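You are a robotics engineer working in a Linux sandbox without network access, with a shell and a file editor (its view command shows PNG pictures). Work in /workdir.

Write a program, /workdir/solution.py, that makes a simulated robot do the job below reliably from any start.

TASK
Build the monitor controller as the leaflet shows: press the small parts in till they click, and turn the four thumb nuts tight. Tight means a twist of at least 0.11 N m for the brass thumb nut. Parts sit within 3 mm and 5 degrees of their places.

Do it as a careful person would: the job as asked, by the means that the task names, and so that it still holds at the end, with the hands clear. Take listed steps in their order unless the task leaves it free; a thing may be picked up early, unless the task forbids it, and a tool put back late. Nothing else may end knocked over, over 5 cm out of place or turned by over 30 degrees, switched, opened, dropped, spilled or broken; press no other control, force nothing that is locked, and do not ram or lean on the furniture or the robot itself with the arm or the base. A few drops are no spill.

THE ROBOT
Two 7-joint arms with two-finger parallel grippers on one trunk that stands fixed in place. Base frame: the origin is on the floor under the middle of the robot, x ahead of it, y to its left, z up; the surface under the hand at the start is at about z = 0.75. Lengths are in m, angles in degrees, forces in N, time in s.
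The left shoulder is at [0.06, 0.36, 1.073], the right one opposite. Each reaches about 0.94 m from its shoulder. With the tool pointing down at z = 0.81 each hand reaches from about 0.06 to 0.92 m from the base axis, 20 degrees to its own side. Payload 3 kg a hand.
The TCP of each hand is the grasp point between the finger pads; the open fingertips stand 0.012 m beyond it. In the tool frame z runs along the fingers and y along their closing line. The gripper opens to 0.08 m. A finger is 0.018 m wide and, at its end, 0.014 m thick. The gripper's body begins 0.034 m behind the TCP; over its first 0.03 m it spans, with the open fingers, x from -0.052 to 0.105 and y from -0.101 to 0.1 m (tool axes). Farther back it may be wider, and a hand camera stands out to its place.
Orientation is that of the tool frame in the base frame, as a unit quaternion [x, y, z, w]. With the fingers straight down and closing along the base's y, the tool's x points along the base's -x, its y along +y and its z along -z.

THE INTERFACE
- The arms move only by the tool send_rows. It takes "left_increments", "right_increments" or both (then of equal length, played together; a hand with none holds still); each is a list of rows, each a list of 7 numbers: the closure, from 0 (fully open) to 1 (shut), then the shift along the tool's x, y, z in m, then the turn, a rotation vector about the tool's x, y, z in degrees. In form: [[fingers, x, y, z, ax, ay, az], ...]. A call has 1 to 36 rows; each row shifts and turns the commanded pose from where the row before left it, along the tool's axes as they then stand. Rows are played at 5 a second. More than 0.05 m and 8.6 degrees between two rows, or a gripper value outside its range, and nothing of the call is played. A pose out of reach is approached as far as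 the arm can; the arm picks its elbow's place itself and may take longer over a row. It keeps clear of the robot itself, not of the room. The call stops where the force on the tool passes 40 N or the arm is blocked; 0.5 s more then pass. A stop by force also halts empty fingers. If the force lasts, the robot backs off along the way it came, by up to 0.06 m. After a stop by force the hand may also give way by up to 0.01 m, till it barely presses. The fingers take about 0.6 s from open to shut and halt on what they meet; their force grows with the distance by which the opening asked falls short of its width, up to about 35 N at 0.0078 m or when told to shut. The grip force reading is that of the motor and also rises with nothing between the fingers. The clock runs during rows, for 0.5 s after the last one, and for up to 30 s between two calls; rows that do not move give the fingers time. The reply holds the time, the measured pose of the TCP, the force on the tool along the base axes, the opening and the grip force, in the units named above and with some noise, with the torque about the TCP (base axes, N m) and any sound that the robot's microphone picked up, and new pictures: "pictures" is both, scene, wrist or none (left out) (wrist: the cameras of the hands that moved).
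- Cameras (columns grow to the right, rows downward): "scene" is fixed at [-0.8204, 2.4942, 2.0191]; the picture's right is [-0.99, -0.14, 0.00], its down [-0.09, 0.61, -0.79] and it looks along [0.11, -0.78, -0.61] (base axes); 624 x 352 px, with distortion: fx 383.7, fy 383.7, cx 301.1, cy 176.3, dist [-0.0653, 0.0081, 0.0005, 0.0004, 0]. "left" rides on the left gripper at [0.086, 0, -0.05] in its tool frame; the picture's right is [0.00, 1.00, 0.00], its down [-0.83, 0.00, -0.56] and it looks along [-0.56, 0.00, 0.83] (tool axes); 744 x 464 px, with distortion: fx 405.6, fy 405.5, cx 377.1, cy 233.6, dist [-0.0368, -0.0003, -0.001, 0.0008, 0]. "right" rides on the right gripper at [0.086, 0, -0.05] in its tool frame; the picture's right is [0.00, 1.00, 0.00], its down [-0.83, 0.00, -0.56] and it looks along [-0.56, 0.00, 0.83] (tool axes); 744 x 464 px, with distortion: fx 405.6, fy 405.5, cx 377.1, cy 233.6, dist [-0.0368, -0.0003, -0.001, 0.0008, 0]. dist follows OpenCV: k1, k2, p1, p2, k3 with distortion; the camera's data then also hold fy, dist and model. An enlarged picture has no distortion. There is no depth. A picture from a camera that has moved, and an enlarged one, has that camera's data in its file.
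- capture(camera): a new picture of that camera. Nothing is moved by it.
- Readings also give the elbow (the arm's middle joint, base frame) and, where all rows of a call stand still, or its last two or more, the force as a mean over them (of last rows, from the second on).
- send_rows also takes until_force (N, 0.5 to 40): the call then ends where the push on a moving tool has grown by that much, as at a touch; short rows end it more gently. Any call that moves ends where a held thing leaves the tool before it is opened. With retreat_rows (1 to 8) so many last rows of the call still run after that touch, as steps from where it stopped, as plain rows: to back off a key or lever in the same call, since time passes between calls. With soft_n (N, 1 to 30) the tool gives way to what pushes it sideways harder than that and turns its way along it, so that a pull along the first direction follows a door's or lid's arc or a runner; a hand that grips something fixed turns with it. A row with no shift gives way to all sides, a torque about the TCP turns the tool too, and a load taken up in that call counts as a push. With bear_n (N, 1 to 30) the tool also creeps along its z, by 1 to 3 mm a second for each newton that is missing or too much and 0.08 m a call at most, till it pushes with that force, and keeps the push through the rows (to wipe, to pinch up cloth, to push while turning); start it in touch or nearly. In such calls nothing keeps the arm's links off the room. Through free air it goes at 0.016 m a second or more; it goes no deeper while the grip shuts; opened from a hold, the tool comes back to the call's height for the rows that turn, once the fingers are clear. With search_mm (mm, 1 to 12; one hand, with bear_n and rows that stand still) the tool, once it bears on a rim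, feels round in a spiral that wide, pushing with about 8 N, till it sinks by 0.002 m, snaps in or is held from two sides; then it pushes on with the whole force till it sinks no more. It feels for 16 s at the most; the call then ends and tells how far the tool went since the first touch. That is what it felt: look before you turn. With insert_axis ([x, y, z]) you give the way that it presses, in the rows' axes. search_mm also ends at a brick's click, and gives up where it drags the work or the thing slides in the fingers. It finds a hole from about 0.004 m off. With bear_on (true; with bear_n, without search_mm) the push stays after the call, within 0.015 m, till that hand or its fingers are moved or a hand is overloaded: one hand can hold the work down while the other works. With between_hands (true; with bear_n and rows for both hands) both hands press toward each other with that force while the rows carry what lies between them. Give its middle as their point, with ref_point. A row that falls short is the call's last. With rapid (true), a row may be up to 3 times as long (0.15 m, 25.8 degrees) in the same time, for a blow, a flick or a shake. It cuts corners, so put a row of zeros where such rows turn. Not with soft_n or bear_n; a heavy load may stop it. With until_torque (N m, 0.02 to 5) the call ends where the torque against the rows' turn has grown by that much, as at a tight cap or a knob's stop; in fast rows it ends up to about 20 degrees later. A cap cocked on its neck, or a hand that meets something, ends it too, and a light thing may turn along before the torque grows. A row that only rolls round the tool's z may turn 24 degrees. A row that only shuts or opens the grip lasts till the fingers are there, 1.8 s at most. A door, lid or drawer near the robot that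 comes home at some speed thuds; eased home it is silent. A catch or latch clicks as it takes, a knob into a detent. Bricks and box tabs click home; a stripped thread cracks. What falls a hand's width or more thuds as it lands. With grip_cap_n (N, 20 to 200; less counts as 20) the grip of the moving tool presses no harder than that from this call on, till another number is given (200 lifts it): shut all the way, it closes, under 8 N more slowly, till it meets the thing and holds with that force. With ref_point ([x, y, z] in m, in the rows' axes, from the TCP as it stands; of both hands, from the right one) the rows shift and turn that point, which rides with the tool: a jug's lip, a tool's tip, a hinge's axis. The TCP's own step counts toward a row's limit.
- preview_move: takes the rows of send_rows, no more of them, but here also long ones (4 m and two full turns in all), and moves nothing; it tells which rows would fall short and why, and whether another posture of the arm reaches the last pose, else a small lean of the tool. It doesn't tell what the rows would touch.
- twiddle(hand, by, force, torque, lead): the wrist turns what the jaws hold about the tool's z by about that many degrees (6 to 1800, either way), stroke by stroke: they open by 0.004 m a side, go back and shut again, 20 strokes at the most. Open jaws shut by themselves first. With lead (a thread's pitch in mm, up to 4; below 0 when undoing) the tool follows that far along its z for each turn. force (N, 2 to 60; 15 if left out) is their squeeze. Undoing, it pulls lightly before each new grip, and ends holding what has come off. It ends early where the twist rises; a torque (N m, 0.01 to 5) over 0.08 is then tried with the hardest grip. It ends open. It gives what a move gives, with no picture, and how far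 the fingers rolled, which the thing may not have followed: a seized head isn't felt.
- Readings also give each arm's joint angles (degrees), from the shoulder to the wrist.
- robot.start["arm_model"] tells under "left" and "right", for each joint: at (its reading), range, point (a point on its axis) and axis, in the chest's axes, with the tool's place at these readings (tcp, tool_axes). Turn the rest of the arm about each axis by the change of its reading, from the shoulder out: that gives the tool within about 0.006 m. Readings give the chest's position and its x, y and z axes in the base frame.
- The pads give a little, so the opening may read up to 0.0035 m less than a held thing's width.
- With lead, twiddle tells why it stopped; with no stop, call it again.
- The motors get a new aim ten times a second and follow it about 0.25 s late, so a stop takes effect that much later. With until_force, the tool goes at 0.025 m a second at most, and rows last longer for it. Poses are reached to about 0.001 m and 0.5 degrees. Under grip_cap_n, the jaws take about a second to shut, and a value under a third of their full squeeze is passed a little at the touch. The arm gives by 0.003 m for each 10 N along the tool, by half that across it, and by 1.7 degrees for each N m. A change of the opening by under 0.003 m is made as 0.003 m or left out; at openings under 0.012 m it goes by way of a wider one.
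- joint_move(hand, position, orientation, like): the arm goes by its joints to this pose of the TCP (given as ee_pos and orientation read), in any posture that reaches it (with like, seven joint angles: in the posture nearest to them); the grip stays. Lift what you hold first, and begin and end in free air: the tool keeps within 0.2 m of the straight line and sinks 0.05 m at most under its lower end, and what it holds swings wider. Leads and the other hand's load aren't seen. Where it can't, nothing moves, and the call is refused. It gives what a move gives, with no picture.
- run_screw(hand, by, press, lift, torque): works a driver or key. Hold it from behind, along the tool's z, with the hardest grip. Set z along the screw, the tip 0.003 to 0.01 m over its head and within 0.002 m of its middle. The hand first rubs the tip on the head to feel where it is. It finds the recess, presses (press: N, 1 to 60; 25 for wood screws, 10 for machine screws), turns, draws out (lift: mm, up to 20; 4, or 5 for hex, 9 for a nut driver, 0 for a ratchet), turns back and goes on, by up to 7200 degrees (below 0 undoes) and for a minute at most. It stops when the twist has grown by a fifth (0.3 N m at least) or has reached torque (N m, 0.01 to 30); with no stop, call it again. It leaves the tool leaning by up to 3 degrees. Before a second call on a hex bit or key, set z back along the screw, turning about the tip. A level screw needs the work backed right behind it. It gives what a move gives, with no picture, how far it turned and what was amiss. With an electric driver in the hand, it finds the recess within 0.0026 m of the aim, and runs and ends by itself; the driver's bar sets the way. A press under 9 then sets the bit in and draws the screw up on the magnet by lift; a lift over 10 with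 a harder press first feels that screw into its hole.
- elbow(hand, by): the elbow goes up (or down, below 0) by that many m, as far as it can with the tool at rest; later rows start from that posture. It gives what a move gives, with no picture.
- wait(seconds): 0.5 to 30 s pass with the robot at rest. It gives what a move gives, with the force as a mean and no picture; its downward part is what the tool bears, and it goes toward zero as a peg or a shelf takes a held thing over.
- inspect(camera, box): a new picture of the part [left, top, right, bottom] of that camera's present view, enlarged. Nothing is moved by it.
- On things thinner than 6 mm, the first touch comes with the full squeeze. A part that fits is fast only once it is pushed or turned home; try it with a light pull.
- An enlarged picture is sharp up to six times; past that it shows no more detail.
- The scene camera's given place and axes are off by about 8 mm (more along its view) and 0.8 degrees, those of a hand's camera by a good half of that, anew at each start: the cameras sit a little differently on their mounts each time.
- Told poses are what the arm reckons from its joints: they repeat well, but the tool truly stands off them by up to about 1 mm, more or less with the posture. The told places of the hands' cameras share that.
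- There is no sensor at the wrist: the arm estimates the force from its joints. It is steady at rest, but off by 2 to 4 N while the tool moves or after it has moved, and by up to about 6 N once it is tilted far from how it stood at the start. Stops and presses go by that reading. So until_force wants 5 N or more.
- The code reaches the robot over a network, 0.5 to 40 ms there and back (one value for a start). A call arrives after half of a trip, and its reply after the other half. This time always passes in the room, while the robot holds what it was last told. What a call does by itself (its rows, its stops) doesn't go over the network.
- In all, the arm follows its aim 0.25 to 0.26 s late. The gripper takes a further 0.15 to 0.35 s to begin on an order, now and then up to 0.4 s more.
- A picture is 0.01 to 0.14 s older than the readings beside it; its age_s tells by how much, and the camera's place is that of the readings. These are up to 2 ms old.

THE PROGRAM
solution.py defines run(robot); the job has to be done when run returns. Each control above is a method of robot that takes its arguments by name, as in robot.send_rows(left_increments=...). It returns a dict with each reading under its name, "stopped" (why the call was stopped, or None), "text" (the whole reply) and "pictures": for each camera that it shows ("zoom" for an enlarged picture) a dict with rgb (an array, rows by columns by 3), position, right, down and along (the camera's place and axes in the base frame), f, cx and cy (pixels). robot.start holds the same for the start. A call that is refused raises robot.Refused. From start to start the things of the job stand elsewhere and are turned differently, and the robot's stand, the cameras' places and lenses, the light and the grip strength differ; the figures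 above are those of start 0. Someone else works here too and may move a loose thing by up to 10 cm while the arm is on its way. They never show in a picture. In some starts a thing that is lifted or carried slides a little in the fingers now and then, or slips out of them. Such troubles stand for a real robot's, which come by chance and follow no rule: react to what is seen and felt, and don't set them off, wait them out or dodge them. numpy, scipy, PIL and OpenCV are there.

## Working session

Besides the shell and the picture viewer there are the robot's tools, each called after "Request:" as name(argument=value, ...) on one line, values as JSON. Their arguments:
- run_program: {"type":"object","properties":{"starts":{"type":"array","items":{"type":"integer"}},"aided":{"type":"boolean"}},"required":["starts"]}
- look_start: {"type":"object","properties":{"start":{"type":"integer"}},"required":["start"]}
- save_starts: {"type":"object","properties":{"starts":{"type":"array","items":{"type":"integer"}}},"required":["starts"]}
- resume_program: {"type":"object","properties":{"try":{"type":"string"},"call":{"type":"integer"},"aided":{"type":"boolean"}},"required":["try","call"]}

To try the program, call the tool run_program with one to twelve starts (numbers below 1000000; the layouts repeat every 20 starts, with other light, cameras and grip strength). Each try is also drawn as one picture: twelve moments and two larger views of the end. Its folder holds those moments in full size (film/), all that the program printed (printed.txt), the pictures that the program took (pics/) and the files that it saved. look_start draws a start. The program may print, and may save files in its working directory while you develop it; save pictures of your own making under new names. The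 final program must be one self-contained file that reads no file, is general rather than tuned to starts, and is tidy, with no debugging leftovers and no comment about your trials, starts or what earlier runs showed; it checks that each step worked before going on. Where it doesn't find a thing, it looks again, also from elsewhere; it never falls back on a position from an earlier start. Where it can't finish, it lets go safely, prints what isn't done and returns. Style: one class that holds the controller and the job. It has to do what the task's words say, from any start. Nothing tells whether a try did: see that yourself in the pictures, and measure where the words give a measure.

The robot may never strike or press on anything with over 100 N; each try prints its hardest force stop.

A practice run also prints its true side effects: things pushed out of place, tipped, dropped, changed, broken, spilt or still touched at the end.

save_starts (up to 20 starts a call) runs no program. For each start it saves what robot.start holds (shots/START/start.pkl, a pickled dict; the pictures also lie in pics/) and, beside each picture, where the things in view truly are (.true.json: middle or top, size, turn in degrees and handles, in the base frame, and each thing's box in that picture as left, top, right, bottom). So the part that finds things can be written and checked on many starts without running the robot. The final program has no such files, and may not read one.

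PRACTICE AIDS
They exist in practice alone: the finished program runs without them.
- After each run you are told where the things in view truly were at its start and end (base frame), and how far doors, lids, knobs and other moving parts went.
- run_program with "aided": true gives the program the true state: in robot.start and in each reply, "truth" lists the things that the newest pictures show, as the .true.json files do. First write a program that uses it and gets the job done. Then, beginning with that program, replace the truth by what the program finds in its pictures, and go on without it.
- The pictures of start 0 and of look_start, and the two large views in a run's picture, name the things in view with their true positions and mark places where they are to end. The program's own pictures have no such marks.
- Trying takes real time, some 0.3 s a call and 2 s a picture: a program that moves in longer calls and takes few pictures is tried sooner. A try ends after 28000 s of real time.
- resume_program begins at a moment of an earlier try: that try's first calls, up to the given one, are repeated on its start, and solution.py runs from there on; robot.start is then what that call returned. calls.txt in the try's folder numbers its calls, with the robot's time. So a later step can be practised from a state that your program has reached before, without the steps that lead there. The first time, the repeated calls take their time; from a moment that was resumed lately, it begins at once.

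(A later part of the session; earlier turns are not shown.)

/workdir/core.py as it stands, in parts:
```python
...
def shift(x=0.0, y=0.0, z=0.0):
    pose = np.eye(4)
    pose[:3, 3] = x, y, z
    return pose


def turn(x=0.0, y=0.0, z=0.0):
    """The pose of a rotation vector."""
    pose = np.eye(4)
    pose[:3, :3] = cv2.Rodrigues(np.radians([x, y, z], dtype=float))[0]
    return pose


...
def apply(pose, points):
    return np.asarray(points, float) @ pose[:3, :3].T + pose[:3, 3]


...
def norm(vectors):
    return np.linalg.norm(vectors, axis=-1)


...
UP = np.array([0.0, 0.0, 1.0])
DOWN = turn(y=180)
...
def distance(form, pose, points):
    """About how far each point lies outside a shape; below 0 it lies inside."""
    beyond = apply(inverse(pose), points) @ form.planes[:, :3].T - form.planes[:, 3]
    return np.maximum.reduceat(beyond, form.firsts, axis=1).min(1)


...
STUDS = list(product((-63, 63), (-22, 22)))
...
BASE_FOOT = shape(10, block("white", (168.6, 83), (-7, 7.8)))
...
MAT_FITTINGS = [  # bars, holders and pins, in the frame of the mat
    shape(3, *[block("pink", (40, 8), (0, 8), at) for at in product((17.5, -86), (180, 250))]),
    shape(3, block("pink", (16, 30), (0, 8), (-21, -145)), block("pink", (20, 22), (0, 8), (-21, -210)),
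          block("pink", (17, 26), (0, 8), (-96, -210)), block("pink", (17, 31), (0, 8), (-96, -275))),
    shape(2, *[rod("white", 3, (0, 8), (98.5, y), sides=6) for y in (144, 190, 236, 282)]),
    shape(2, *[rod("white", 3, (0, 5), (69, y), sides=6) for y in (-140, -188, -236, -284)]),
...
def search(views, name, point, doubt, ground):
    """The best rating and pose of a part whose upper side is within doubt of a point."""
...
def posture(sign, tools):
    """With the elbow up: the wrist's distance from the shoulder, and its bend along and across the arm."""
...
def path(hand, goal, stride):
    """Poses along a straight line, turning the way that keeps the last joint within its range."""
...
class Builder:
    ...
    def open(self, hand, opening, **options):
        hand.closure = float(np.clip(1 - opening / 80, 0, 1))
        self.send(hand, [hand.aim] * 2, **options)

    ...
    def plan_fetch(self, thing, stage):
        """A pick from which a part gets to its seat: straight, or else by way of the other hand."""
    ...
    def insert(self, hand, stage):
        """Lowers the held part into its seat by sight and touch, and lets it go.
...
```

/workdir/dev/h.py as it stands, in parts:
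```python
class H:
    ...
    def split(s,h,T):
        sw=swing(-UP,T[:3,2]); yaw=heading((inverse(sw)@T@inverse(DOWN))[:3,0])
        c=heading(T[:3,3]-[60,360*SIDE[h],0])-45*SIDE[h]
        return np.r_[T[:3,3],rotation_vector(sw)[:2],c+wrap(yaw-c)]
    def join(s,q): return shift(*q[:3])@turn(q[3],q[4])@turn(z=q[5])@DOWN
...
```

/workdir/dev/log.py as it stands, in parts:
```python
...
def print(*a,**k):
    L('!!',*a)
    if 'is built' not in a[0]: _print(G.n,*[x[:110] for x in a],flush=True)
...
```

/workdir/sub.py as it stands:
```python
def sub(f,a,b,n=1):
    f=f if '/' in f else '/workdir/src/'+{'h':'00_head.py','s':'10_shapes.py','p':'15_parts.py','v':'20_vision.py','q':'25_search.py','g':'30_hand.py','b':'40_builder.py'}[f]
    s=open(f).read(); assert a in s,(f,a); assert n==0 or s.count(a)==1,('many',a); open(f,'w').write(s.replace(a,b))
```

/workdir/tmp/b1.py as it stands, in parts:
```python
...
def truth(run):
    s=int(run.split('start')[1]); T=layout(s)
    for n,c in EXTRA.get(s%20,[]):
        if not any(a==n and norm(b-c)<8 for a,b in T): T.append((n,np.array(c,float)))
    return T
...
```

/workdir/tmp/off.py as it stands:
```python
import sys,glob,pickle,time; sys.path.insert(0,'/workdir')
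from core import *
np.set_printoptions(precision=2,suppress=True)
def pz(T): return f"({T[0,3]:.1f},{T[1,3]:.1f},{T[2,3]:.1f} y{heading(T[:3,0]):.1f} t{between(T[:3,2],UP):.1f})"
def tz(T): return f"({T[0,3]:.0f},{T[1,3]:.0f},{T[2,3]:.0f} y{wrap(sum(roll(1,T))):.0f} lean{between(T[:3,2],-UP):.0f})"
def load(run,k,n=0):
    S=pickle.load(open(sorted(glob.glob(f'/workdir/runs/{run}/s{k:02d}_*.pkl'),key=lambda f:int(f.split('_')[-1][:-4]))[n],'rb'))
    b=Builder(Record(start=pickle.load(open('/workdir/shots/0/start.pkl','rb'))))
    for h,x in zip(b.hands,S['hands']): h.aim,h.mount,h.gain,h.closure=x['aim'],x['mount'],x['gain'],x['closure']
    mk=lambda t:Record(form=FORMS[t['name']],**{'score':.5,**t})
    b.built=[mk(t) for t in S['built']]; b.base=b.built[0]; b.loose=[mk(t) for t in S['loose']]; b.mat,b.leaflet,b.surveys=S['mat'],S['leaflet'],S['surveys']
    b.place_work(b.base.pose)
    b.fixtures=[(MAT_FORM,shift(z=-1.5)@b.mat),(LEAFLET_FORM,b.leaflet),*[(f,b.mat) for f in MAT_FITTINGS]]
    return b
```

```bash
cd /workdir/tmp; cat > t2.py <<'E'
from off import *
b=load('061_start96',1)
print(pz(b.base.pose),pz(b.leaflet))
fittings = apply(b.mat, np.vstack([form.frame for form in MAT_FITTINGS]))
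def tr(slide):
    pose = shift(*slide) @ b.base.pose
    tools = pose @ np.array([shift(*stud, 65) for stud in STUDS]) @ DOWN
    reach = np.min([posture(hand.sign, tools)[0] for hand in b.hands], axis=0)
    depth = ((tools[:, :3, 3] + 34 * UP - b.leaflet[:3, 3]) @ b.leaflet[:3, 0]).max() + 95
    return reach.round(),round(depth,1),round(distance(BASE_FOOT, pose, fittings).min(),1)
for L in (0,25,30,35,38,42):
    for a in (150,165,180): print(L,a,tr(apply(turn(z=a),[L,0,0])))
E
python3 t2.py; grep -E "take (nut|spacer)|  in |STOP|!!" ../runs/061_start96/log.txt | cut -c1-150 | tail -40
```

```text
(761.8,97.0,757.0 y-3.3 t0.0) (897.0,96.5,750.2 y0.1 t27.1)
0 150 (array([611., 596., 729., 717.]), np.float64(-16.4), np.float64(93.7))
0 165 (array([611., 596., 729., 717.]), np.float64(-16.4), np.float64(93.7))
0 180 (array([611., 596., 729., 717.]), np.float64(-16.4), np.float64(93.7))
25 150 (array([586., 572., 705., 693.]), np.float64(-35.7), np.float64(90.7))
25 165 (array([586., 572., 705., 692.]), np.float64(-37.9), np.float64(96.9))
25 180 (array([588., 573., 706., 694.]), np.float64(-38.7), np.float64(92.3))
30 150 (array([581., 567., 700., 688.]), np.float64(-39.5), np.float64(88.5))
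30 165 (array([581., 567., 700., 687.]), np.float64(-42.2), np.float64(95.9))
30 180 (array([583., 568., 702., 689.]), np.float64(-43.1), np.float64(92.0))
35 150 (array([576., 562., 695., 683.]), np.float64(-43.4), np.float64(86.2))
35 165 (array([576., 562., 695., 683.]), np.float64(-46.5), np.float64(94.9))
35 180 (array([579., 564., 697., 684.]), np.float64(-47.6), np.float64(91.8))
38 150 (array([573., 559., 692., 680.]), np.float64(-45.7), np.float64(84.9))
38 165 (array([573., 559., 692., 680.]), np.float64(-49.1), np.float64(94.2))
38 180 (array([576., 561., 694., 681.]), np.float64(-50.2), np.float64(91.6))
42 150 (array([569., 555., 688., 677.]), np.float64(-48.7), np.float64(83.1))
42 165 (array([569., 555., 688., 676.]), np.float64(-52.5), np.float64(93.4))
42 180 (array([572., 557., 690., 678.]), np.float64(-53.8), np.float64(91.4))
 486 take spacer left (663,319,784 y-46 lean0) cost 4.4 touch 14 room 5.1
 490 take spacer 0.71 (663.7,318.8,756.9 y-90.7 t0.1) moved [0.2, -0.5, 0.2] [0.0, 0.2, 0.0] truth[-0.7, 0.2, 0.1] y-159.0 t0
 507   in (659,88,801 y-78 lean0) False
 522 take spacer left (671,203,784 y-59 lean0) cost 4.4 touch 14 room 8
 526 take spacer 0.72 (670.5,202.7,756.8 y-58.9 t0.1) moved [-0.2, -0.2, 0.1] [0.0, 0.1, 0.0] truth[-0.5, 0.3, 0.2] y-5.0 t0
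 542   in (661,132,801 y-63 lean0) False
 555 take spacer left (656,1,784 y-79 lean0) cost 5.7 touch 14 room 8
 559 take spacer 0.71 (655.8,0.5,756.9 y-138.8 t0.1) moved [0.1, -0.3, 0.1] [0.1, 0.1, 0.0] truth[-0.8, 0.4, 0.1] y170.0 t0
 575   in (786,82,801 y-48 lean1) False
 589 take spacer left (676,457,781 y-29 lean0) cost 6.0 touch 12 room 8
 593 take spacer 0.46 (677.1,456.5,749.9 y-118.8 t0.2) moved [1.1, -0.4, 0.1] [0.1, 0.1, 0.0] truth[-1.1, 0.5, 0.1] y37.0 t0
 610   in (788,126,806 y-18 lean1) False
 648   in (723,107,813 y-3 lean0) False
 665 take nut right (634,-205,774 y17 lean1) cost 3.4 touch 24 room 5.9
 670 take nut 0.74 (634.9,-205.2,757.0 y-147.8 t0.9) moved [1.0, 0.2, 0.2] [0.0, 0.0, -0.0] truth[-1.8, -0.9, 0.2] y-119.0 t0
 689   in (658,91,826 y87 lean0) False
 698 STOP twiddle the twist at the wrist rose to the torque asked for
 714 take nut right (673,-186,774 y57 lean1) cost 4.8 touch 24 room 6.7
 718 take nut 0.72 (673.3,-185.2,757.1 y-62.7 t0.9) moved [0.4, 0.7, 0.2] [0.0, -0.0, 0.0] truth[-1.2, -1.8, 0.2] y-123.0 t0
 735   in (660,135,826 y87 lean1) False
 744 STOP twiddle the twist at the wrist rose to the torque asked for
 757 take nut right (773,-161,775 y46 lean15) cost 1.2 touch 34 room 3.5
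 761 take nut 0.67 (772.4,-162.0,757.2 y31.3 t0.8) moved [0.7, 0.9, 0.3] [0.0, 0.0, -0.0] truth[-1.5, -1.9, 0.1] y-174.0 t0
 788 take nut left (568,3,774 y-75 lean1) cost 3.9 touch 24 room 6.5
 793 take nut 0.72 (568.5,2.1,757.0 y-120.5 t0.8) moved [0.4, -0.4, 0.1] [-0.1, 0.0, 0.0] truth[-0.4, 0.9, 0.2] y-145.0 t0
 810   in (782,83,826 y-63 lean1) False
 819 STOP twiddle the twist at the wrist rose to the torque asked for
 835 take nut right (869,-9,772 y-177 lean45) cost 7.6 touch 23 room 4.5
 843 take nut 0.47 (861.8,-7.4,759.4 y88.2 t90.8) moved [-0.2, -0.0, 0.0] [0.0, -0.0, -0.0] truth[0.5, -1.4, -1.4] y88.0 t90
 873 take nut right (578,-1,776 y150 lean1) cost 7.9 touch 19 room 5.0
 884 take nut 0.63 (574.8,2.0,766.1 y-120.0 t89.4) moved [0.7, 0.5, -0.1] [-0.0, -0.1, -0.0] truth[-0.8, -0.8, -1.2] y-120.0 t90
 905 !! Trouble with the nut: the fingers meet something on their way to the nut
 955 take nut right (567,-2,776 y76 lean2) cost 7.6 touch 19 room 8
 964 take nut 0.56 (568.5,3.8,766.1 y166.3 t88.5) moved [0.0, 0.4, 0.0] [-0.0, 0.0, 0.0] truth[0.1, -0.4, -1.3] y166.0 t90
 969 !! Trouble with the nut: the other hand can't get at the nut
1016 take nut right (570,-4,776 y105 lean0) cost 7.6 touch 19 room 8
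1026 take nut 0.57 (569.1,1.8,766.3 y-165.0 t89.5) moved [-0.1, 0.9, 0.1] [-0.0, -0.0, 0.0] truth[-0.6, -0.3, -1.3] y-165.0 t90
1066   in (784,125,827 y-63 lean0) False
1075 STOP twiddle the twist at the wrist rose to the torque asked for
1085 !! The controller is built.
```

```bash
cd /workdir; python3 - <<'E'
import sys; sys.path.insert(0,'/workdir')
from sub import sub
sub('b','(0, 15, 25, 35, 42))','(0, 15, 25, 36))')
sub('b','''        for _ in range(4):
            plan = self.plan_fetch(thing, stage)''','''        for _ in range(5):
            plan = self.plan_fetch(thing, stage)''')
E
awk '$1>=825 && $1<=1066' runs/061_start96/log.txt | cut -c1-190; grep -h "hand_over nut" -B4 -A2 runs/06[024]*/log.txt | cut -c1-170 | head -60
```

```text
 835 study nut 0.53 (862.0,-7.4,759.4 y88.3 t90.8) moved [-0.0, -0.0, 0.0] [0.1, 0.6, 0.0] truth[0.2, -1.4, -1.3] y88.0 t90
 835 take nut right (869,-9,772 y-177 lean45) cost 7.6 touch 23 room 4.5
 843 take nut 0.47 (861.8,-7.4,759.4 y88.2 t90.8) moved [-0.2, -0.0, 0.0] [0.0, -0.0, -0.0] truth[0.5, -1.4, -1.4] y88.0 t90
 846   held 15.8 of 18.5 miss [0.8, 0.0, 0.0]
 848 sight_load nut 0.33 (862.3,-8.1,784.0 y-77.4 t90.9) moved [0.3, -0.0, 0.3] [-0.0, -0.9, -0.0] truth[0.9, -1.5, -1.9] y96.0 t90
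 848 sight_load nut 0.57 (863.5,-8.2,785.0 y-92.4 t88.7) moved [2.0, -0.1, 0.3] [0.0, 1.4, -0.1] truth[-0.3, -1.5, -3.1] y96.0 t90
 857 feel set_down touch left [0.7, -0.4, 2.9] F [-0.3, 1.0, 2.3] 
 859 set down (585,-4,799 y-30 lean43)
 873 study nut 0.64 (574.1,1.4,765.8 y-119.9 t89.3) moved [0.1, -0.1, -0.2] [0.2, 0.4, -0.0] truth[-0.1, -0.3, -0.9] y-120.0 t90
 873 take nut right (578,-1,776 y150 lean1) cost 7.9 touch 19 room 5.0
 884 take nut 0.63 (574.8,2.0,766.1 y-120.0 t89.4) moved [0.7, 0.5, -0.1] [-0.0, -0.1, -0.0] truth[-0.8, -0.8, -1.2] y-120.0 t90
 887   held 7.4 of 9.0 miss [-0.3, 0.0, -0.3]
 889 sight_load nut 0.35 (575.0,1.5,790.6 y146.6 t87.7) moved [-0.0, 0.0, 0.1] [0.0, -1.0, -0.0] truth[-2.0, -0.4, -0.8] y-118.0 t90
 895 sight_load nut 0.32 (568.6,5.4,887.5 y116.0 t51.9) moved [-0.0, -0.1, 0.0] [0.0, -0.5, -0.1] truth[0.3, 0.6, -0.0] y138.0 t53
 895 sight_load nut 0.46 (567.1,0.3,886.0 y112.6 t47.4) moved [5.1, 0.5, -2.7] [-1.3, -6.6, 0.1] truth[1.7, 6.1, 1.1] y138.0 t53
 903 hand_over nut 0.53 (567.4,1.7,886.0 y112.9 t47.4) moved [0.7, 1.1, 0.3] [-0.2, -0.1, 0.2] truth[0.4, 4.7, 1.0] y138.0 t53
 905 !! Trouble with the nut: the fingers meet something on their way to the nut
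 915 feel set_down touch left [0.4, 0.3, 5.8] F [0.6, 0.5, 0.6] 
 917 set down (567,5,806 y75 lean8)
 944 stock 8 s (716.7,108.6,757.0 y-3.6 t0.0) nut[569,10,766]0.58
 944 ===== nut 15 sim 1727.3 real 2413
 955 study nut 0.49 (568.5,3.4,765.7 y166.2 t88.5) moved [0.1, -0.1, -0.3] [1.3, -0.1, -0.1] truth[0.1, 0.0, -0.8] y166.0 t90
 955 take nut right (567,-2,776 y76 lean2) cost 7.6 touch 19 room 8
 964 take nut 0.56 (568.5,3.8,766.1 y166.3 t88.5) moved [0.0, 0.4, 0.0] [-0.0, 0.0, 0.0] truth[0.1, -0.4, -1.3] y166.0 t90
 967   held 7.4 of 9.0 miss [-0.5, 0.0, -0.6]
 969 sight_load nut 0.33 (568.2,3.6,790.9 y84.5 t88.5) moved [-0.1, 0.0, -0.0] [0.0, 0.3, 0.0] truth[0.4, 0.8, -1.1] y166.0 t90
 969 sight_load nut 0.4 (568.1,2.2,790.3 y78.0 t81.8) moved [1.4, -0.1, -0.1] [0.0, -6.4, -0.1] truth[0.6, 2.3, -1.1] y166.0 t90
 969 !! Trouble with the nut: the other hand can't get at the nut
 973 feel set_down touch left [-0.2, 0.8, 2.5] F [0.3, 0.0, 1.3] 
 975 set down (569,1,805 y105 lean7)
1003 stock 3 s (717.1,108.8,757.0 y-3.5 t0.0) nut[567,7,767]0.57
1003 ===== nut 15 sim 1815.4 real 2482
1016 study nut 0.55 (569.2,0.9,765.0 y95.6 t89.5) moved [0.0, -0.0, -0.1] [0.1, 0.0, -0.0] truth[-0.7, 0.5, -0.0] y-165.0 t90
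1016 take nut right (570,-4,776 y105 lean0) cost 7.6 touch 19 room 8
1026 take nut 0.57 (569.1,1.8,766.3 y-165.0 t89.5) moved [-0.1, 0.9, 0.1] [-0.0, -0.0, 0.0] truth[-0.6, -0.3, -1.3] y-165.0 t90
1029   held 7.7 of 9.0 miss [-0.5, 0.0, -0.4]
1031 sight_load nut 0.39 (569.3,2.0,791.4 y-2.4 t90.0) moved [-0.0, -0.1, -0.0] [-0.0, 0.7, -0.0] truth[-0.8, -0.6, -1.4] y-165.0 t90
1036 sight_load nut 0.36 (568.3,6.5,887.6 y117.0 t52.6) moved [0.1, -0.0, 0.0] [-0.0, 0.3, -0.0] truth[-0.3, 0.4, -0.2] y136.0 t52
1044 hand_over nut 0.68 (568.4,6.8,887.4 y116.6 t52.1) moved [0.1, 0.5, -0.2] [0.4, -0.1, -0.2] truth[-0.4, -0.9, 0.1] y135.0 t52
1050 insert left width 16.3
1058 sight_load nut 0.64 (723.2,97.7,846.2 y-63.4 t0.3) moved [-0.4, 0.0, -0.3] [-0.0, 0.4, -0.0] truth[-0.2, 0.3, -1.0] y139.0 t0
1059 sight_work base 0.44 (719.0,108.2,757.0 y-3.4 t0.0) moved [1.9, -0.7, 0.0] [-0.0, -0.0, 0.1] truth[0.0, -0.2, -0.0] y176.0 t0
1062 sight_load nut 0.66 (783.2,126.5,820.6 y-63.5 t0.1) moved [0.0, 0.0, -0.0] [-0.0, 0.0, 0.0] truth[-0.2, -0.5, -0.4] y139.0 t0
1063 sight_work base 0.47 (719.9,108.1,757.0 y-3.7 t0.0) moved [0.9, -0.1, 0.0] [0.0, -0.0, -0.3] truth[-0.9, -0.1, -0.0] y176.0 t0
1065 feel insert touch left [-0.2, 0.2, 7.0] F [-0.1, 0.5, 1.5] h 5.0
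1066   in (784,125,827 y-63 lean0) False
 777 take nut 0.52 (484.9,-19.9,759.2 y-89.5 t90.2) moved [0.5, 0.2, -0.1] [0.0, -0.0, -0.0] truth[-1.2, -0.0, -1.2] y91.0 t90
 780   held 7.5 of 9.0 miss [0.1, 0.0, 0.6]
 782 sight_load nut 0.42 (485.2,-20.2,783.6 y0.4 t90.8) moved [0.3, 0.1, 0.3] [0.0, 0.4, 0.0] truth[-1.5, 0.3, -0.5] y92.0 t90
 789 sight_load nut 0.36 (518.4,-1.3,886.0 y116.6 t51.9) moved [-0.0, 0.1, 0.0] [0.0, -0.2, 0.0] truth[-0.4, 1.3, 0.5] y-45.0 t51
 798 hand_over nut 0.66 (518.6,-0.8,886.1 y116.4 t51.6) moved [0.4, 0.7, 0.0] [0.3, -0.1, -0.0] truth[-0.6, -0.3, 0.4] y-45.0 t51
 804 insert left width 17.1
 810 sight_load nut 0.65 (664.9,22.3,846.1 y-69.8 t0.6) moved [0.1, 0.1, -0.1] [0.0, 0.7, -0.0] truth[0.1, -0.2, 0.1] y-62.0 t1
--
 770   held 7.6 of 9.0 miss [-0.2, 0.0, 0.9]
 772 sight_load nut 0.44 (434.7,91.9,783.0 y174.6 t88.8) moved [0.1, -0.1, 0.2] [0.0, -1.0, -0.1] truth[-0.9, 0.1, -0.1] y88.0 t90
 781 sight_load nut 0.34 (466.6,-14.6,886.9 y118.7 t41.1) moved [0.0, -0.0, 0.1] [-0.0, -0.6, 0.0] truth[-0.1, 0.8, 0.8] y44.0 t43
 781 sight_load nut 0.39 (466.2,-15.0,886.2 y115.6 t39.1) moved [0.9, -0.0, -0.3] [-0.0, -5.6, 0.0] truth[0.1, 1.5, 1.3] y44.0 t43
 789 hand_over nut 0.61 (466.4,-13.8,887.1 y116.2 t39.8) moved [0.3, 1.4, 0.7] [-0.9, -0.0, 0.6] truth[-0.1, 0.3, 0.4] y44.0 t43
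 795 insert left width 16.4
 802 sight_load nut 0.62 (610.7,179.9,846.8 y-63.7 t3.0) moved [0.1, 0.1, -0.9] [-0.5, -3.2, 0.2] truth[-0.5, -0.1, -0.6] y49.0 t6
--
1616 take nut 0.55 (484.9,-19.3,759.2 y-89.6 t90.1) moved [0.7, 0.3, -0.1] [-0.0, -0.0, 0.1] truth[-1.1, -0.7, -1.2] y91.0 t90
1619   held 7.7 of 9.0 miss [0.1, 0.0, 0.9]
1621 sight_load nut 0.42 (486.0,-19.0,782.4 y-179.9 t88.8) moved [0.3, 0.0, 0.2] [-0.0, -1.1, 0.0] truth[-1.2, -0.0, -0.5] y93.0 t90
1629 sight_load nut 0.42 (518.7,-59.5,886.5 y113.8 t32.7) moved [0.0, -0.0, -0.0] [0.0, -0.8, -0.1] truth[-0.0, 0.6, 0.7] y-43.0 t33
1637 hand_over nut 0.58 (519.2,-59.3,887.0 y114.1 t33.3) moved [0.5, 0.2, 0.6] [-0.6, 0.0, 0.2] truth[-0.5, 0.4, 0.1] y-43.0 t33
1643 insert left width 16.3
1650 sight_load nut 0.61 (541.7,-3.9,846.4 y-83.5 t0.8) moved [0.0, 0.0, -0.2] [-0.2, -0.8, -0.0] truth[0.3, -0.2, 0.8] y-61.0 t2
--
 946 take nut 0.55 (486.2,80.8,766.3 y14.5 t91.1) moved [-0.0, 0.9, -0.1] [-0.0, -0.0, -0.1] truth[0.3, -1.2, -1.2] y14.0 t90
 949   held 7.6 of 9.0 miss [0.3, 0.0, 0.4]
 951 sight_load nut 0.39 (486.4,81.3,791.3 y95.3 t90.7) moved [0.1, 0.0, 0.2] [-0.0, -0.2, 0.0] truth[0.1, -0.8, -0.2] y14.0 t90
 957 sight_load nut 0.45 (487.5,76.4,886.9 y-113.6 t32.1) moved [0.0, -0.1, 0.1] [0.0, -1.4, -0.0] truth[0.2, -0.7, 0.3] y-90.0 t32
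 966 hand_over nut 0.71 (487.7,75.8,887.4 y-113.7 t32.0) moved [-0.0, -0.4, 0.6] [0.1, -0.4, -0.3] truth[-0.0, -0.1, -0.3] y-90.0 t32
 973 insert right width 16.2
 978 sight_load nut 0.59 (616.4,59.8,845.2 y77.5 t0.1) moved [0.3, -0.0, 0.1] [0.1, -0.0, 0.0] truth[-0.4, 0.2, 0.1] y-80.0 t1
```

```bash
cd /workdir; python3 -c "
import cv2,numpy as np,glob
fs=['runs/061_start96/o0889_sight_load_nut.jpg','runs/061_start96/o0895_sight_load_nut.jpg','runs/061_start96/o0969_sight_load_nut.jpg','runs/061_start96/o1036_sight_load_nut.jpg']
ims=[cv2.resize(cv2.imread(f),(744,464)) for f in fs]
h=cv2.resize(cv2.imread('runs/061_start96/o0903_hand_over_nut.jpg'),(1488,464))
cv2.imwrite('tmp/a.png',cv2.resize(np.vstack([np.hstack(ims[:2]),np.hstack(ims[2:]),h]),None,fx=.8,fy=.8,interpolation=cv2.INTER_AREA))"
```

```text
(no output)
```

View /workdir/tmp/a.png

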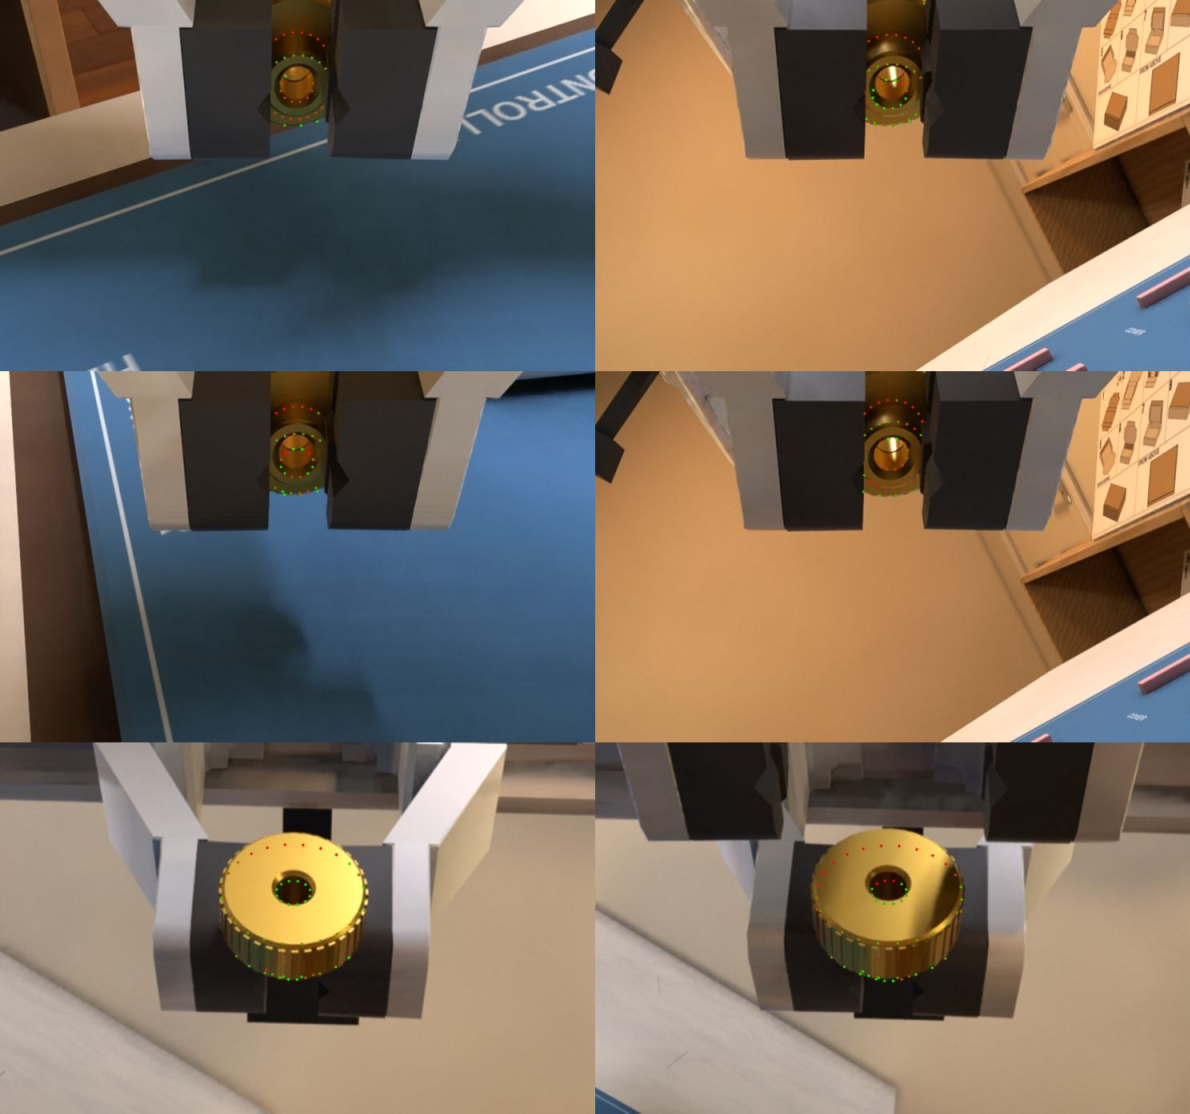

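```bash
cd /workdir; cat > tmp/sl.py <<'E'
import glob,re,sys,numpy as np,collections
pat=re.compile(r' *(\d+) sight_load (.*?) ([\d.]+) \(.*moved (\[.*?\]) (\[.*?\]) truth(\[.*?\])')
for f in sorted(glob.glob(f'/workdir/runs/{sys.argv[1]}_*/log.txt')):
    g=collections.defaultdict(list)
    for l in open(f):
        m=pat.match(l)
        if m: g[m[1]].append((m[2],float(m[3]),eval(m[4]),eval(m[5]),round(float(np.linalg.norm(eval(m[6]))),1)))
    for k,v in g.items():
        if len(v)>1: print(f.split('/')[-2],k,v[0][0],' | '.join(f'{x[1]:.2f} err{x[4]} d{x[2]} r{x[3][1]}' for x in v))
E
python3 tmp/sl.py '06[0124]'
```

```text
060_start61 316 fuse 0.34 err0.7 d[-0.3, 0.0, -0.3] r-0.0 | 0.34 err0.6 d[-0.2, 0.0, -0.3] r0.1
060_start61 340 fuse 0.38 err0.9 d[-0.1, -0.0, 0.1] r-0.1 | 0.39 err0.9 d[-0.7, -0.0, 0.5] r-0.3
060_start61 426 jumper 0.55 err0.5 d[0.1, 0.0, -0.0] r0.3 | 0.56 err0.7 d[0.5, -0.0, -0.3] r0.3
060_start62 145 blue module 0.44 err0.5 d[-0.1, -0.0, 0.0] r-0.1 | 0.44 err0.6 d[-0.3, 0.0, 0.1] r-0.2
060_start62 204 red module 0.38 err0.9 d[-0.1, 0.0, -0.1] r-0.1 | 0.38 err1.0 d[-0.1, 0.0, -0.0] r-0.2
060_start62 397 spacer 0.33 err0.7 d[-0.0, 0.1, 0.0] r-0.0 | 0.33 err1.0 d[-0.3, 0.1, 0.3] r0.3
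060_start62 438 spacer 0.39 err0.8 d[-0.1, -0.0, 0.1] r0.0 | 0.39 err1.2 d[-0.6, -0.0, 0.5] r0.5
060_start63 152 blue module 0.49 err0.4 d[-0.0, 0.0, 0.1] r0.4 | 0.49 err0.6 d[-0.2, 0.0, 0.2] r0.6
060_start63 218 red module 0.47 err1.0 d[-0.0, 0.0, -0.0] r-0.2 | 0.47 err1.0 d[-0.0, 0.0, 0.0] r-0.3
060_start63 267 fuse 0.33 err0.7 d[-0.0, 0.0, 0.2] r-0.4 | 0.35 err1.1 d[-1.1, 0.0, 1.1] r-0.2
060_start63 407 fuse 0.42 err0.3 d[-0.2, 0.0, -0.1] r-1.1 | 0.43 err0.3 d[-0.5, 0.0, 0.0] r-1.8
060_start63 668 cover 0.29 err1.9 d[-0.1, -0.0, 0.3] r-0.0 | 0.30 err2.1 d[-0.1, -0.0, 0.5] r0.2
060_start63 673 cover 0.35 err2.0 d[0.0, 0.0, 0.1] r0.1 | 0.38 err1.6 d[1.2, 0.0, 0.3] r0.2
060_start64 279 red module 0.51 err0.6 d[-0.1, -0.0, -0.0] r-0.4 | 0.51 err0.8 d[-0.3, -0.0, 0.1] r-0.6
060_start64 340 fuse 0.36 err1.0 d[-0.1, 0.0, -0.1] r-1.0 | 0.36 err0.8 d[0.2, 0.0, -0.3] r-1.2
060_start64 441 jumper 0.38 err0.9 d[-0.1, -0.0, 0.1] r-0.1 | 0.38 err1.6 d[-1.1, -0.0, 0.7] r-0.6
060_start64 536 spacer 0.29 err0.6 d[-0.3, -0.0, -0.4] r-0.4 | 0.30 err1.0 d[0.8, 0.0, -1.1] r-1.9
060_start68 180 blue module 0.57 err0.4 d[-0.1, 0.0, 0.0] r-0.1 | 0.58 err0.4 d[-0.7, 0.0, 0.4] r-0.4
060_start68 335 fuse 0.34 err0.8 d[-0.1, 0.0, -0.2] r-1.4 | 0.35 err0.7 d[0.1, 0.0, -0.3] r-1.9
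060_start68 415 jumper 0.54 err0.7 d[-0.1, 0.0, 0.1] r-0.0 | 0.55 err1.0 d[-1.1, 0.1, 0.7] r-0.5
060_start68 443 jumper 0.52 err0.7 d[0.1, -0.0, -0.0] r0.1 | 0.52 err1.0 d[0.3, -0.0, -0.2] r0.1
060_start68 603 spacer 0.50 err0.8 d[0.0, 0.0, -0.0] r-0.0 | 0.50 err0.7 d[0.2, 0.0, -0.2] r-0.2
060_start70 253 red module 0.48 err0.7 d[-0.0, 0.0, 0.0] r0.2 | 0.48 err0.8 d[-0.2, 0.0, 0.1] r0.2
060_start70 421 jumper 0.48 err1.2 d[-0.1, 0.0, 0.1] r-0.1 | 0.48 err2.1 d[-0.9, 0.0, 0.6] r-0.5
060_start70 584 spacer 0.26 err1.2 d[0.4, 0.1, 0.3] r-0.4 | 0.27 err1.9 d[-0.3, 0.1, -0.3] r-4.2
060_start72 226 red module 0.55 err0.6 d[-0.0, -0.0, 0.0] r0.1 | 0.55 err0.8 d[-0.3, -0.0, 0.2] r0.0
060_start72 470 jumper 0.51 err0.3 d[-0.1, -0.0, 0.1] r-0.1 | 0.52 err1.4 d[-1.4, -0.1, 1.0] r-0.7
060_start77 380 fuse 0.38 err0.8 d[-0.1, 0.0, -0.0] r-0.3 | 0.38 err1.0 d[-0.5, -0.0, 0.2] r-0.6
060_start77 478 jumper 0.43 err0.4 d[-0.1, 0.0, 0.1] r-0.2 | 0.43 err1.8 d[-1.3, 0.0, 0.9] r-0.8
060_start77 680 cover 0.33 err1.1 d[0.0, -0.1, 0.3] r-0.1 | 0.39 err1.8 d[-0.4, 0.3, 1.6] r-0.8
060_start78 144 blue module 0.38 err0.6 d[0.0, -0.0, 0.1] r0.0 | 0.38 err0.7 d[-0.2, 0.0, 0.2] r-0.1
060_start78 208 red module 0.55 err0.5 d[-0.1, 0.0, -0.0] r0.4 | 0.56 err0.4 d[-0.3, 0.0, 0.1] r0.4
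060_start78 476 spacer 0.59 err0.5 d[0.0, 0.0, -0.0] r-0.1 | 0.59 err0.3 d[0.3, 0.0, -0.3] r-0.4
060_start78 781 nut 0.34 err1.1 d[0.0, -0.0, 0.1] r-0.6 | 0.39 err2.0 d[0.9, -0.0, -0.3] r-5.6
061_start80 63 board 0.41 err3.5 d[-2.0, -0.2, -0.7] r-0.6 | 0.74 err0.3 d[-0.7, -0.2, 2.6] r-4.2
061_start80 238 red module 0.49 err0.4 d[-0.1, 0.0, 0.0] r0.3 | 0.50 err0.7 d[-0.5, 0.0, 0.3] r0.2
061_start80 402 jumper 0.52 err0.3 d[0.1, 0.0, -0.1] r0.1 | 0.52 err0.9 d[0.6, 0.0, -0.4] r0.2
061_start80 599 cover 0.46 err1.0 d[-0.1, -0.0, 0.3] r-0.4 | 0.48 err1.3 d[-0.2, 0.1, 0.6] r-0.9
061_start85 247 red module 0.47 err0.5 d[-0.1, 0.0, -0.0] r-0.1 | 0.46 err0.7 d[-0.3, 0.0, 0.1] r-0.3
061_start85 305 fuse 0.38 err1.0 d[-0.2, -0.0, -0.2] r-1.0 | 0.39 err0.9 d[0.1, 0.0, -0.4] r-1.6
061_start85 385 jumper 0.34 err0.8 d[-0.1, -0.1, 0.1] r-0.1 | 0.34 err1.7 d[-1.0, -0.0, 0.7] r-0.6
061_start85 442 spacer 0.51 err1.2 d[0.0, 0.0, -0.0] r0.3 | 0.51 err1.0 d[0.1, 0.0, -0.1] r0.3
061_start85 1166 nut 0.33 err3.0 d[0.3, 0.0, 0.1] r0.0 | 0.62 err0.2 d[-0.9, -0.0, 2.9] r2.9
061_start86 140 blue module 0.50 err0.2 d[-0.1, 0.0, 0.0] r-0.2 | 0.51 err0.9 d[-0.7, 0.0, 0.3] r-0.4
061_start86 199 red module 0.49 err0.9 d[-0.1, -0.0, 0.0] r0.1 | 0.49 err1.1 d[-0.4, 0.0, 0.2] r-0.0
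061_start86 541 cover 0.31 err2.5 d[-0.5, 0.0, 0.0] r-0.0 | 0.34 err4.3 d[-1.3, -0.2, 1.9] r-1.1
061_start86 545 cover 0.32 err5.3 d[-0.2, -0.1, 0.0] r0.1 | 0.34 err5.3 d[0.3, -0.2, 0.5] r1.9
061_start86 549 cover 0.32 err4.6 d[0.0, -0.0, 0.0] r0.0 | 0.33 err4.4 d[0.8, -0.1, 0.4] r1.2
061_start87 319 red module 0.55 err0.6 d[-0.1, 0.0, -0.0] r-0.1 | 0.55 err0.7 d[-0.4, 0.0, 0.2] r-0.3
061_start87 379 fuse 0.42 err0.8 d[-0.0, 0.0, 0.0] r-0.1 | 0.42 err0.8 d[-0.5, 0.0, 0.3] r-0.6
061_start87 495 jumper 0.52 err0.4 d[0.1, 0.1, -0.0] r0.2 | 0.53 err1.0 d[0.7, 0.0, -0.6] r-0.1
061_start89 110 heat sink 0.51 err0.6 d[0.0, -0.0, -0.1] r0.2 | 0.51 err0.5 d[0.2, -0.0, -0.2] r0.2
061_start89 148 blue module 0.50 err1.0 d[-0.0, 0.0, 0.0] r-0.1 | 0.50 err1.2 d[-0.3, 0.0, 0.1] r-0.2
061_start89 282 red module 0.45 err0.4 d[-0.0, -0.0, -0.0] r-0.1 | 0.45 err0.5 d[-0.1, 0.0, 0.1] r-0.2
061_start89 373 fuse 0.34 err0.9 d[-0.1, 0.0, -0.2] r-1.2 | 0.33 err0.9 d[-0.1, 0.0, -0.2] r-1.4
061_start89 394 fuse 0.31 err0.6 d[0.1, -0.2, 0.2] r0.2 | 0.33 err0.5 d[-0.6, -0.3, 0.8] r0.7
061_start89 399 fuse 0.20 err0.6 d[0.1, -0.1, 0.1] r0.4 | 0.22 err1.1 d[-0.6, -0.1, 0.5] r0.4
061_start89 567 jumper 0.47 err1.0 d[0.1, 0.0, 0.0] r0.4 | 0.46 err0.9 d[-0.2, 0.0, 0.3] r0.9
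061_start89 600 spacer 0.20 err1.3 d[-0.2, 0.0, -0.4] r1.6 | 0.20 err1.2 d[-0.1, 0.0, -0.3] r3.7
061_start89 605 spacer 0.22 err1.4 d[0.1, 0.0, -0.1] r0.8 | 0.25 err1.6 d[0.0, 0.0, 0.2] r2.2
061_start89 610 spacer 0.20 err1.7 d[-0.0, 0.0, -0.0] r0.1 | 0.21 err1.7 d[-0.0, 0.0, 0.0] r0.4
061_start89 682 spacer 0.26 err2.7 d[0.1, 0.0, 0.0] r0.6 | 0.38 err1.2 d[2.5, 0.0, 0.4] r3.2
061_start91 306 fuse 0.34 err0.8 d[0.0, 0.0, 0.0] r-1.5 | 0.35 err0.6 d[-0.5, -0.0, 0.3] r-2.8
061_start91 364 jumper 0.48 err1.3 d[-0.1, -0.0, 0.1] r-0.1 | 0.49 err1.9 d[-1.0, -0.0, 0.6] r-0.6
061_start91 390 jumper 0.54 err0.6 d[0.0, -0.0, 0.0] r-0.0 | 0.53 err0.6 d[-0.4, 0.1, 0.4] r0.5
061_start93 177 blue module 0.33 err0.7 d[0.0, 0.0, 0.1] r0.6 | 0.34 err0.9 d[-0.1, -0.0, 0.3] r0.9
061_start93 240 red module 0.33 err0.7 d[0.0, 0.0, -0.0] r-0.2 | 0.33 err0.6 d[0.1, 0.0, -0.1] r-0.3
061_start93 334 fuse 0.42 err0.6 d[-0.1, 0.0, -0.1] r-1.1 | 0.43 err0.5 d[-0.3, 0.0, 0.0] r-1.8
061_start93 442 jumper 0.44 err0.5 d[-0.1, 0.0, 0.1] r-0.1 | 0.46 err1.4 d[-1.3, -0.0, 0.9] r-0.7
061_start93 467 jumper 0.51 err0.5 d[0.0, 0.0, 0.1] r0.3 | 0.51 err0.4 d[-0.1, 0.0, 0.2] r0.5
061_start94 275 red module 0.41 err0.6 d[0.6, 0.0, 0.5] r-0.3 | 0.42 err0.8 d[0.5, 0.0, 0.6] r-0.6
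061_start94 404 fuse 0.36 err1.0 d[-0.3, 0.0, -0.3] r0.1 | 0.36 err0.9 d[-0.2, 0.0, -0.3] r0.3
061_start94 424 fuse 0.28 err0.9 d[-0.2, -0.2, -0.1] r0.5 | 0.31 err0.7 d[-1.2, -0.3, 0.6] r0.3
061_start94 428 fuse 0.26 err0.8 d[-0.1, -0.0, 0.0] r-0.0 | 0.26 err1.1 d[-0.4, 0.0, 0.3] r-0.1
061_start95 379 fuse 0.41 err0.3 d[-0.1, 0.0, -0.0] r-0.5 | 0.41 err0.5 d[-0.3, 0.0, 0.1] r-0.9
061_start96 337 fuse 0.35 err0.6 d[-0.0, 0.0, 0.1] r0.1 | 0.36 err1.1 d[-1.1, 0.1, 0.8] r-0.3
061_start96 434 jumper 0.49 err1.8 d[-0.1, -0.0, 0.0] r0.0 | 0.50 err2.5 d[-0.7, -0.1, 0.4] r-0.3
061_start96 848 nut 0.33 err2.6 d[0.3, -0.0, 0.3] r-0.9 | 0.57 err3.5 d[2.0, -0.1, 0.3] r1.4
061_start96 895 nut 0.32 err0.7 d[-0.0, -0.1, 0.0] r-0.5 | 0.46 err6.4 d[5.1, 0.5, -2.7] r-6.6
061_start96 969 nut 0.33 err1.4 d[-0.1, 0.0, -0.0] r0.3 | 0.40 err2.6 d[1.4, -0.1, -0.1] r-6.4
062_start101 478 red module 0.48 err1.4 d[-0.0, 0.0, -0.0] r0.0 | 0.49 err1.4 d[0.0, 0.0, -0.1] r-0.0 | 0.48 err1.3 d[0.1, 0.0, -0.1] r0.1
062_start101 535 fuse 0.39 err0.5 d[-1.6, 0.0, -0.5] r-1.2 | 0.42 err1.3 d[-0.0, -0.0, -0.6] r0.1 | 0.49 err1.1 d[-1.3, 0.0, 0.4] r4.3
062_start101 751 jumper 0.53 err0.5 d[0.1, -0.0, 0.0] r0.4 | 0.52 err0.4 d[0.0, -0.0, 0.1] r0.2 | 0.53 err1.2 d[0.8, -0.0, -0.3] r0.7
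062_start101 901 spacer 0.35 err0.6 d[0.2, 0.1, 0.1] r0.8 | 0.34 err0.8 d[0.0, 0.1, 0.5] r0.1 | 0.35 err0.7 d[-0.1, 0.1, 0.5] r1.7
062_start103 459 blue module 0.47 err0.8 d[-0.1, 0.0, 0.0] r-0.2 | 0.47 err0.9 d[-0.0, 0.0, -0.0] r-0.1 | 0.48 err0.5 d[-0.6, -0.0, 0.3] r-0.5
062_start103 483 blue module 0.45 err1.0 d[-0.0, 0.0, 0.0] r0.2 | 0.46 err1.0 d[-0.0, 0.0, 0.0] r0.1 | 0.46 err1.3 d[-0.3, 0.0, 0.3] r0.4
062_start103 653 fuse 0.31 err1.3 d[0.1, 0.0, 0.1] r-0.2 | 0.31 err1.3 d[-0.0, 0.0, 0.2] r-0.1 | 0.32 err1.4 d[-0.0, 0.0, 0.3] r-0.2
062_start103 782 fuse 0.35 err0.7 d[-0.1, 0.0, -0.0] r-0.3 | 0.35 err0.7 d[-0.0, 0.0, -0.0] r-0.1 | 0.35 err1.0 d[-0.3, 0.0, 0.1] r-0.6
062_start103 926 jumper 0.32 err1.3 d[-0.1, -0.0, -0.1] r0.1 | 0.45 err1.8 d[0.0, -0.1, 1.5] r-0.4 | 0.46 err1.7 d[0.1, -0.1, 1.4] r-0.9
062_start104 129 heat sink 0.27 err2.6 d[-0.4, -0.0, -0.4] r0.2 | 0.37 err6.1 d[-0.5, -0.1, -4.0] r-0.6 | 0.59 err2.0 d[-3.2, 0.0, 1.5] r-21.6
062_start104 541 red module 0.45 err0.7 d[-0.1, -0.0, -0.0] r-0.4 | 0.45 err0.6 d[-0.0, -0.0, -0.1] r-0.2 | 0.44 err1.0 d[-0.3, -0.0, 0.1] r-0.8
062_start104 660 fuse 0.45 err0.9 d[-0.2, 0.0, -0.1] r0.9 | 0.46 err0.8 d[-0.0, 0.0, -0.3] r0.4 | 0.46 err0.9 d[-0.3, 0.0, -0.1] r1.2
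062_start105 264 blue module 0.51 err1.1 d[-0.1, -0.0, -0.1] r-0.1 | 0.51 err1.0 d[-0.0, -0.0, -0.1] r-0.1 | 0.51 err1.1 d[-0.1, -0.0, -0.1] r-0.2
062_start105 457 red module 0.47 err0.9 d[0.7, 0.0, -0.4] r0.0 | 0.46 err1.1 d[0.0, 0.0, -0.0] r0.0 | 0.46 err1.1 d[0.0, 0.0, -0.0] r0.0
062_start107 597 red module 0.59 err0.9 d[-0.1, 0.0, 0.0] r-0.2 | 0.59 err0.8 d[-0.0, 0.0, -0.0] r-0.1 | 0.60 err1.1 d[-0.6, 0.0, 0.3] r-0.5
062_start107 775 fuse 0.30 err1.0 d[-0.1, -0.0, 0.0] r-0.1 | 0.31 err1.0 d[-0.0, -0.0, 0.0] r-0.0 | 0.32 err1.2 d[-1.1, 0.0, 1.1] r1.1
062_start107 956 jumper 0.54 err0.4 d[0.1, 0.0, -0.1] r0.2 | 0.53 err0.5 d[0.0, 0.0, 0.0] r0.1 | 0.55 err0.5 d[0.6, 0.0, -0.3] r0.2
062_start110 357 blue module 0.48 err1.2 d[0.0, 0.0, -0.0] r-0.3 | 0.48 err1.2 d[0.0, 0.0, -0.0] r-0.2 | 0.47 err0.9 d[0.2, 0.0, -0.2] r-0.2
062_start110 484 red module 0.34 err1.1 d[-0.1, -0.0, -0.1] r0.1 | 0.34 err1.0 d[0.0, -0.0, -0.2] r0.1 | 0.34 err0.9 d[0.1, 0.0, -0.3] r0.2
062_start110 1367 cover 0.33 err117.4 d[0.6, -0.0, 0.0] r-0.0 | 0.32 err117.3 d[0.0, 0.0, 1.2] r-0.3 | 0.39 err117.7 d[0.5, -0.3, -1.3] r-2.4
062_start112 287 heat sink 0.37 err1.3 d[-0.0, 0.0, 0.1] r0.2 | 0.47 err1.0 d[0.0, 0.0, 1.6] r0.1 | 0.47 err0.9 d[0.1, 0.0, 1.5] r0.3
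062_start112 578 red module 0.55 err0.6 d[-0.1, 0.0, -0.0] r-0.3 | 0.55 err0.5 d[-0.0, 0.0, -0.0] r-0.2 | 0.55 err0.7 d[-0.4, -0.0, 0.2] r-0.7
062_start112 707 red module 0.47 err1.1 d[-0.1, 0.0, 0.0] r-0.2 | 0.47 err1.1 d[-0.0, 0.0, 0.0] r-0.1 | 0.47 err1.0 d[-0.4, 0.0, 0.2] r-0.4
062_start112 1517 spacer 0.44 err0.6 d[0.0, -0.0, 0.0] r0.2 | 0.43 err0.6 d[0.0, -0.0, 0.0] r0.1 | 0.44 err0.8 d[-0.2, -0.0, 0.2] r0.6
062_start112 1899 nut 0.50 err0.8 d[-1.4, -0.1, -0.5] r-1.0 | 0.54 err1.5 d[0.0, -0.0, -1.4] r0.1 | 0.50 err3.8 d[2.2, 0.1, -2.5] r-0.2
062_start114 274 blue module 0.13 err3.1 d[-0.3, -0.0, -0.2] r-0.0 | 0.38 err3.9 d[-0.1, 0.1, 3.6] r-1.2 | 0.38 err4.0 d[-0.2, -0.1, 3.8] r-0.7
062_start114 298 blue module 0.27 err3.4 d[-0.1, 0.1, -0.0] r-0.1 | 0.45 err1.2 d[0.0, 0.1, 2.1] r0.1 | 0.44 err1.3 d[0.3, 0.1, 2.0] r0.4
062_start114 395 red module 0.37 err0.6 d[0.1, 0.0, 0.1] r-0.4 | 0.37 err0.8 d[0.0, 0.0, 0.2] r-0.2 | 0.37 err0.9 d[-0.1, 0.0, 0.2] r-0.7
062_start114 1096 cover 0.34 err0.9 d[-1.1, 0.1, 0.1] r0.1 | 0.33 err1.2 d[-0.0, 0.1, 0.3] r0.2 | 0.36 err1.7 d[-2.1, 0.1, 0.3] r0.3
062_start117 505 red module 0.48 err0.9 d[-0.0, 0.0, -0.1] r-0.2 | 0.48 err0.9 d[0.0, 0.0, -0.1] r-0.1 | 0.48 err0.7 d[0.1, 0.0, -0.2] r-0.1
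062_start117 628 fuse 0.41 err0.2 d[-0.2, 0.0, -0.1] r0.6 | 0.41 err0.4 d[-0.0, 0.0, -0.2] r0.3 | 0.41 err0.2 d[-0.4, 0.0, 0.1] r0.7
062_start117 707 fuse 0.35 err0.6 d[-0.1, -0.0, -0.0] r-0.6 | 0.35 err0.6 d[-0.0, -0.0, -0.0] r-0.2 | 0.36 err1.0 d[-0.4, -0.0, 0.2] r-1.0
062_start117 865 jumper 0.40 err0.2 d[-0.1, -0.0, 0.1] r-0.1 | 0.41 err0.3 d[-0.0, -0.0, 0.1] r-0.1 | 0.42 err1.6 d[-1.4, 0.0, 0.9] r-0.8
062_start117 1045 spacer 0.50 err1.9 d[-1.3, 0.0, -0.8] r1.0 | 0.55 err0.2 d[-0.0, 0.0, -1.7] r-0.2 | 0.55 err0.8 d[-0.5, 0.0, -1.4] r0.4
062_start119 248 blue module 0.35 err0.5 d[0.0, 0.0, 0.0] r-0.2 | 0.34 err0.5 d[0.0, 0.0, 0.0] r-0.1 | 0.34 err0.5 d[-0.0, 0.0, 0.0] r-0.2
```

```bash
cd /workdir; cat tmp/d5.py | head -30; awk '$1>=895 && $1<=905' runs/061_start96/calls.txt | cut -c1-100; grep -h "hand_over" runs/06[012]*/log.txt | python3 -c "
import sys,re,numpy as np
v=[(float(re.search(r'hand_over .*? ([\d.]+) \(',l)[1]),np.linalg.norm(eval(re.search(r'truth(\[.*?\])',l)[1])),l[:40]) for l in sys.stdin]
print(len(v),np.percentile([x[1] for x in v],[50,90,97]).round(1),[(x[0],round(x[1],1),x[2][:28]) for x in v if x[1]>1.6])"
```

```text
from bench import *
def view_at(b,run,n,h):
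    zs=sorted(glob.glob(f'/workdir/runs/{run}/pics/*_zoom.json'),key=lambda f:int(f.split('/')[-1].split('_')[0]))
    z=zs[sum('inspect' in l and int(l.split()[0])<=n for l in open(f'/workdir/runs/{run}/calls.txt'))-1]
    nominal=Builder(Record(start=pickle.load(open('/workdir/shots/0/start.pkl','rb')))).hands[h]
    p=json.load(open(z)); p['rgb']=np.array(Image.open(z[:-4]+'png').convert('RGB')); H=b.hands[h]
    eye=shift(*1000*np.array(p['position'])); eye[:3,:3]=Rotation.from_matrix(np.transpose([p[a] for a in('right','down','along')])).as_matrix()
    v=make_view(p,eye@inverse(nominal.mount),H.mount,H.gain,finger_form(16)); v.carried=[]; return v
if __name__=='__main__':
    run='061_start85'; b=load(run,12); v0,v1=view_at(b,run,636,1),view_at(b,run,640,1)
    P=placed(v0.tool@DOWN,[530.7,113.4,845.8]); s,P=polish([v0],'nut',P,[.7,.3,.5,.7,2,.7],v0.tool,restarts=0); hold=inverse(v0.tool)@P; print(s,hold[:3,3])
    P=v1.tool@hold
    for sp,r in (([.7,.3,.5,.7,2,.7],4),([0.2, 0.3, 3, 0.5, 1, 0.5],8),([3,.5,3,1,8,1],24)):
        s,Q=polish([v1],'nut',P,sp,v1.tool,restarts=r); print(round(s,2),(inverse(v1.tool)@Q)[:3,3],pz(Q))
895 1659.9 s inspect
896 1662.1 s send_rows
897 1663.8 s send_rows
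898 1665.4 s send_rows
899 1668.8 s send_rows
900 1670.6 s send_rows
901 1670.6 s inspect
902 1672.4 s send_rows
903 1672.4 s inspect
904 1673.9 s send_rows
905 1675.5 s send_rows
130 [0.7 1.3 1.5] [(0.53, np.float64(4.8), ' 903 hand_over nut 0.53 (567')]
```

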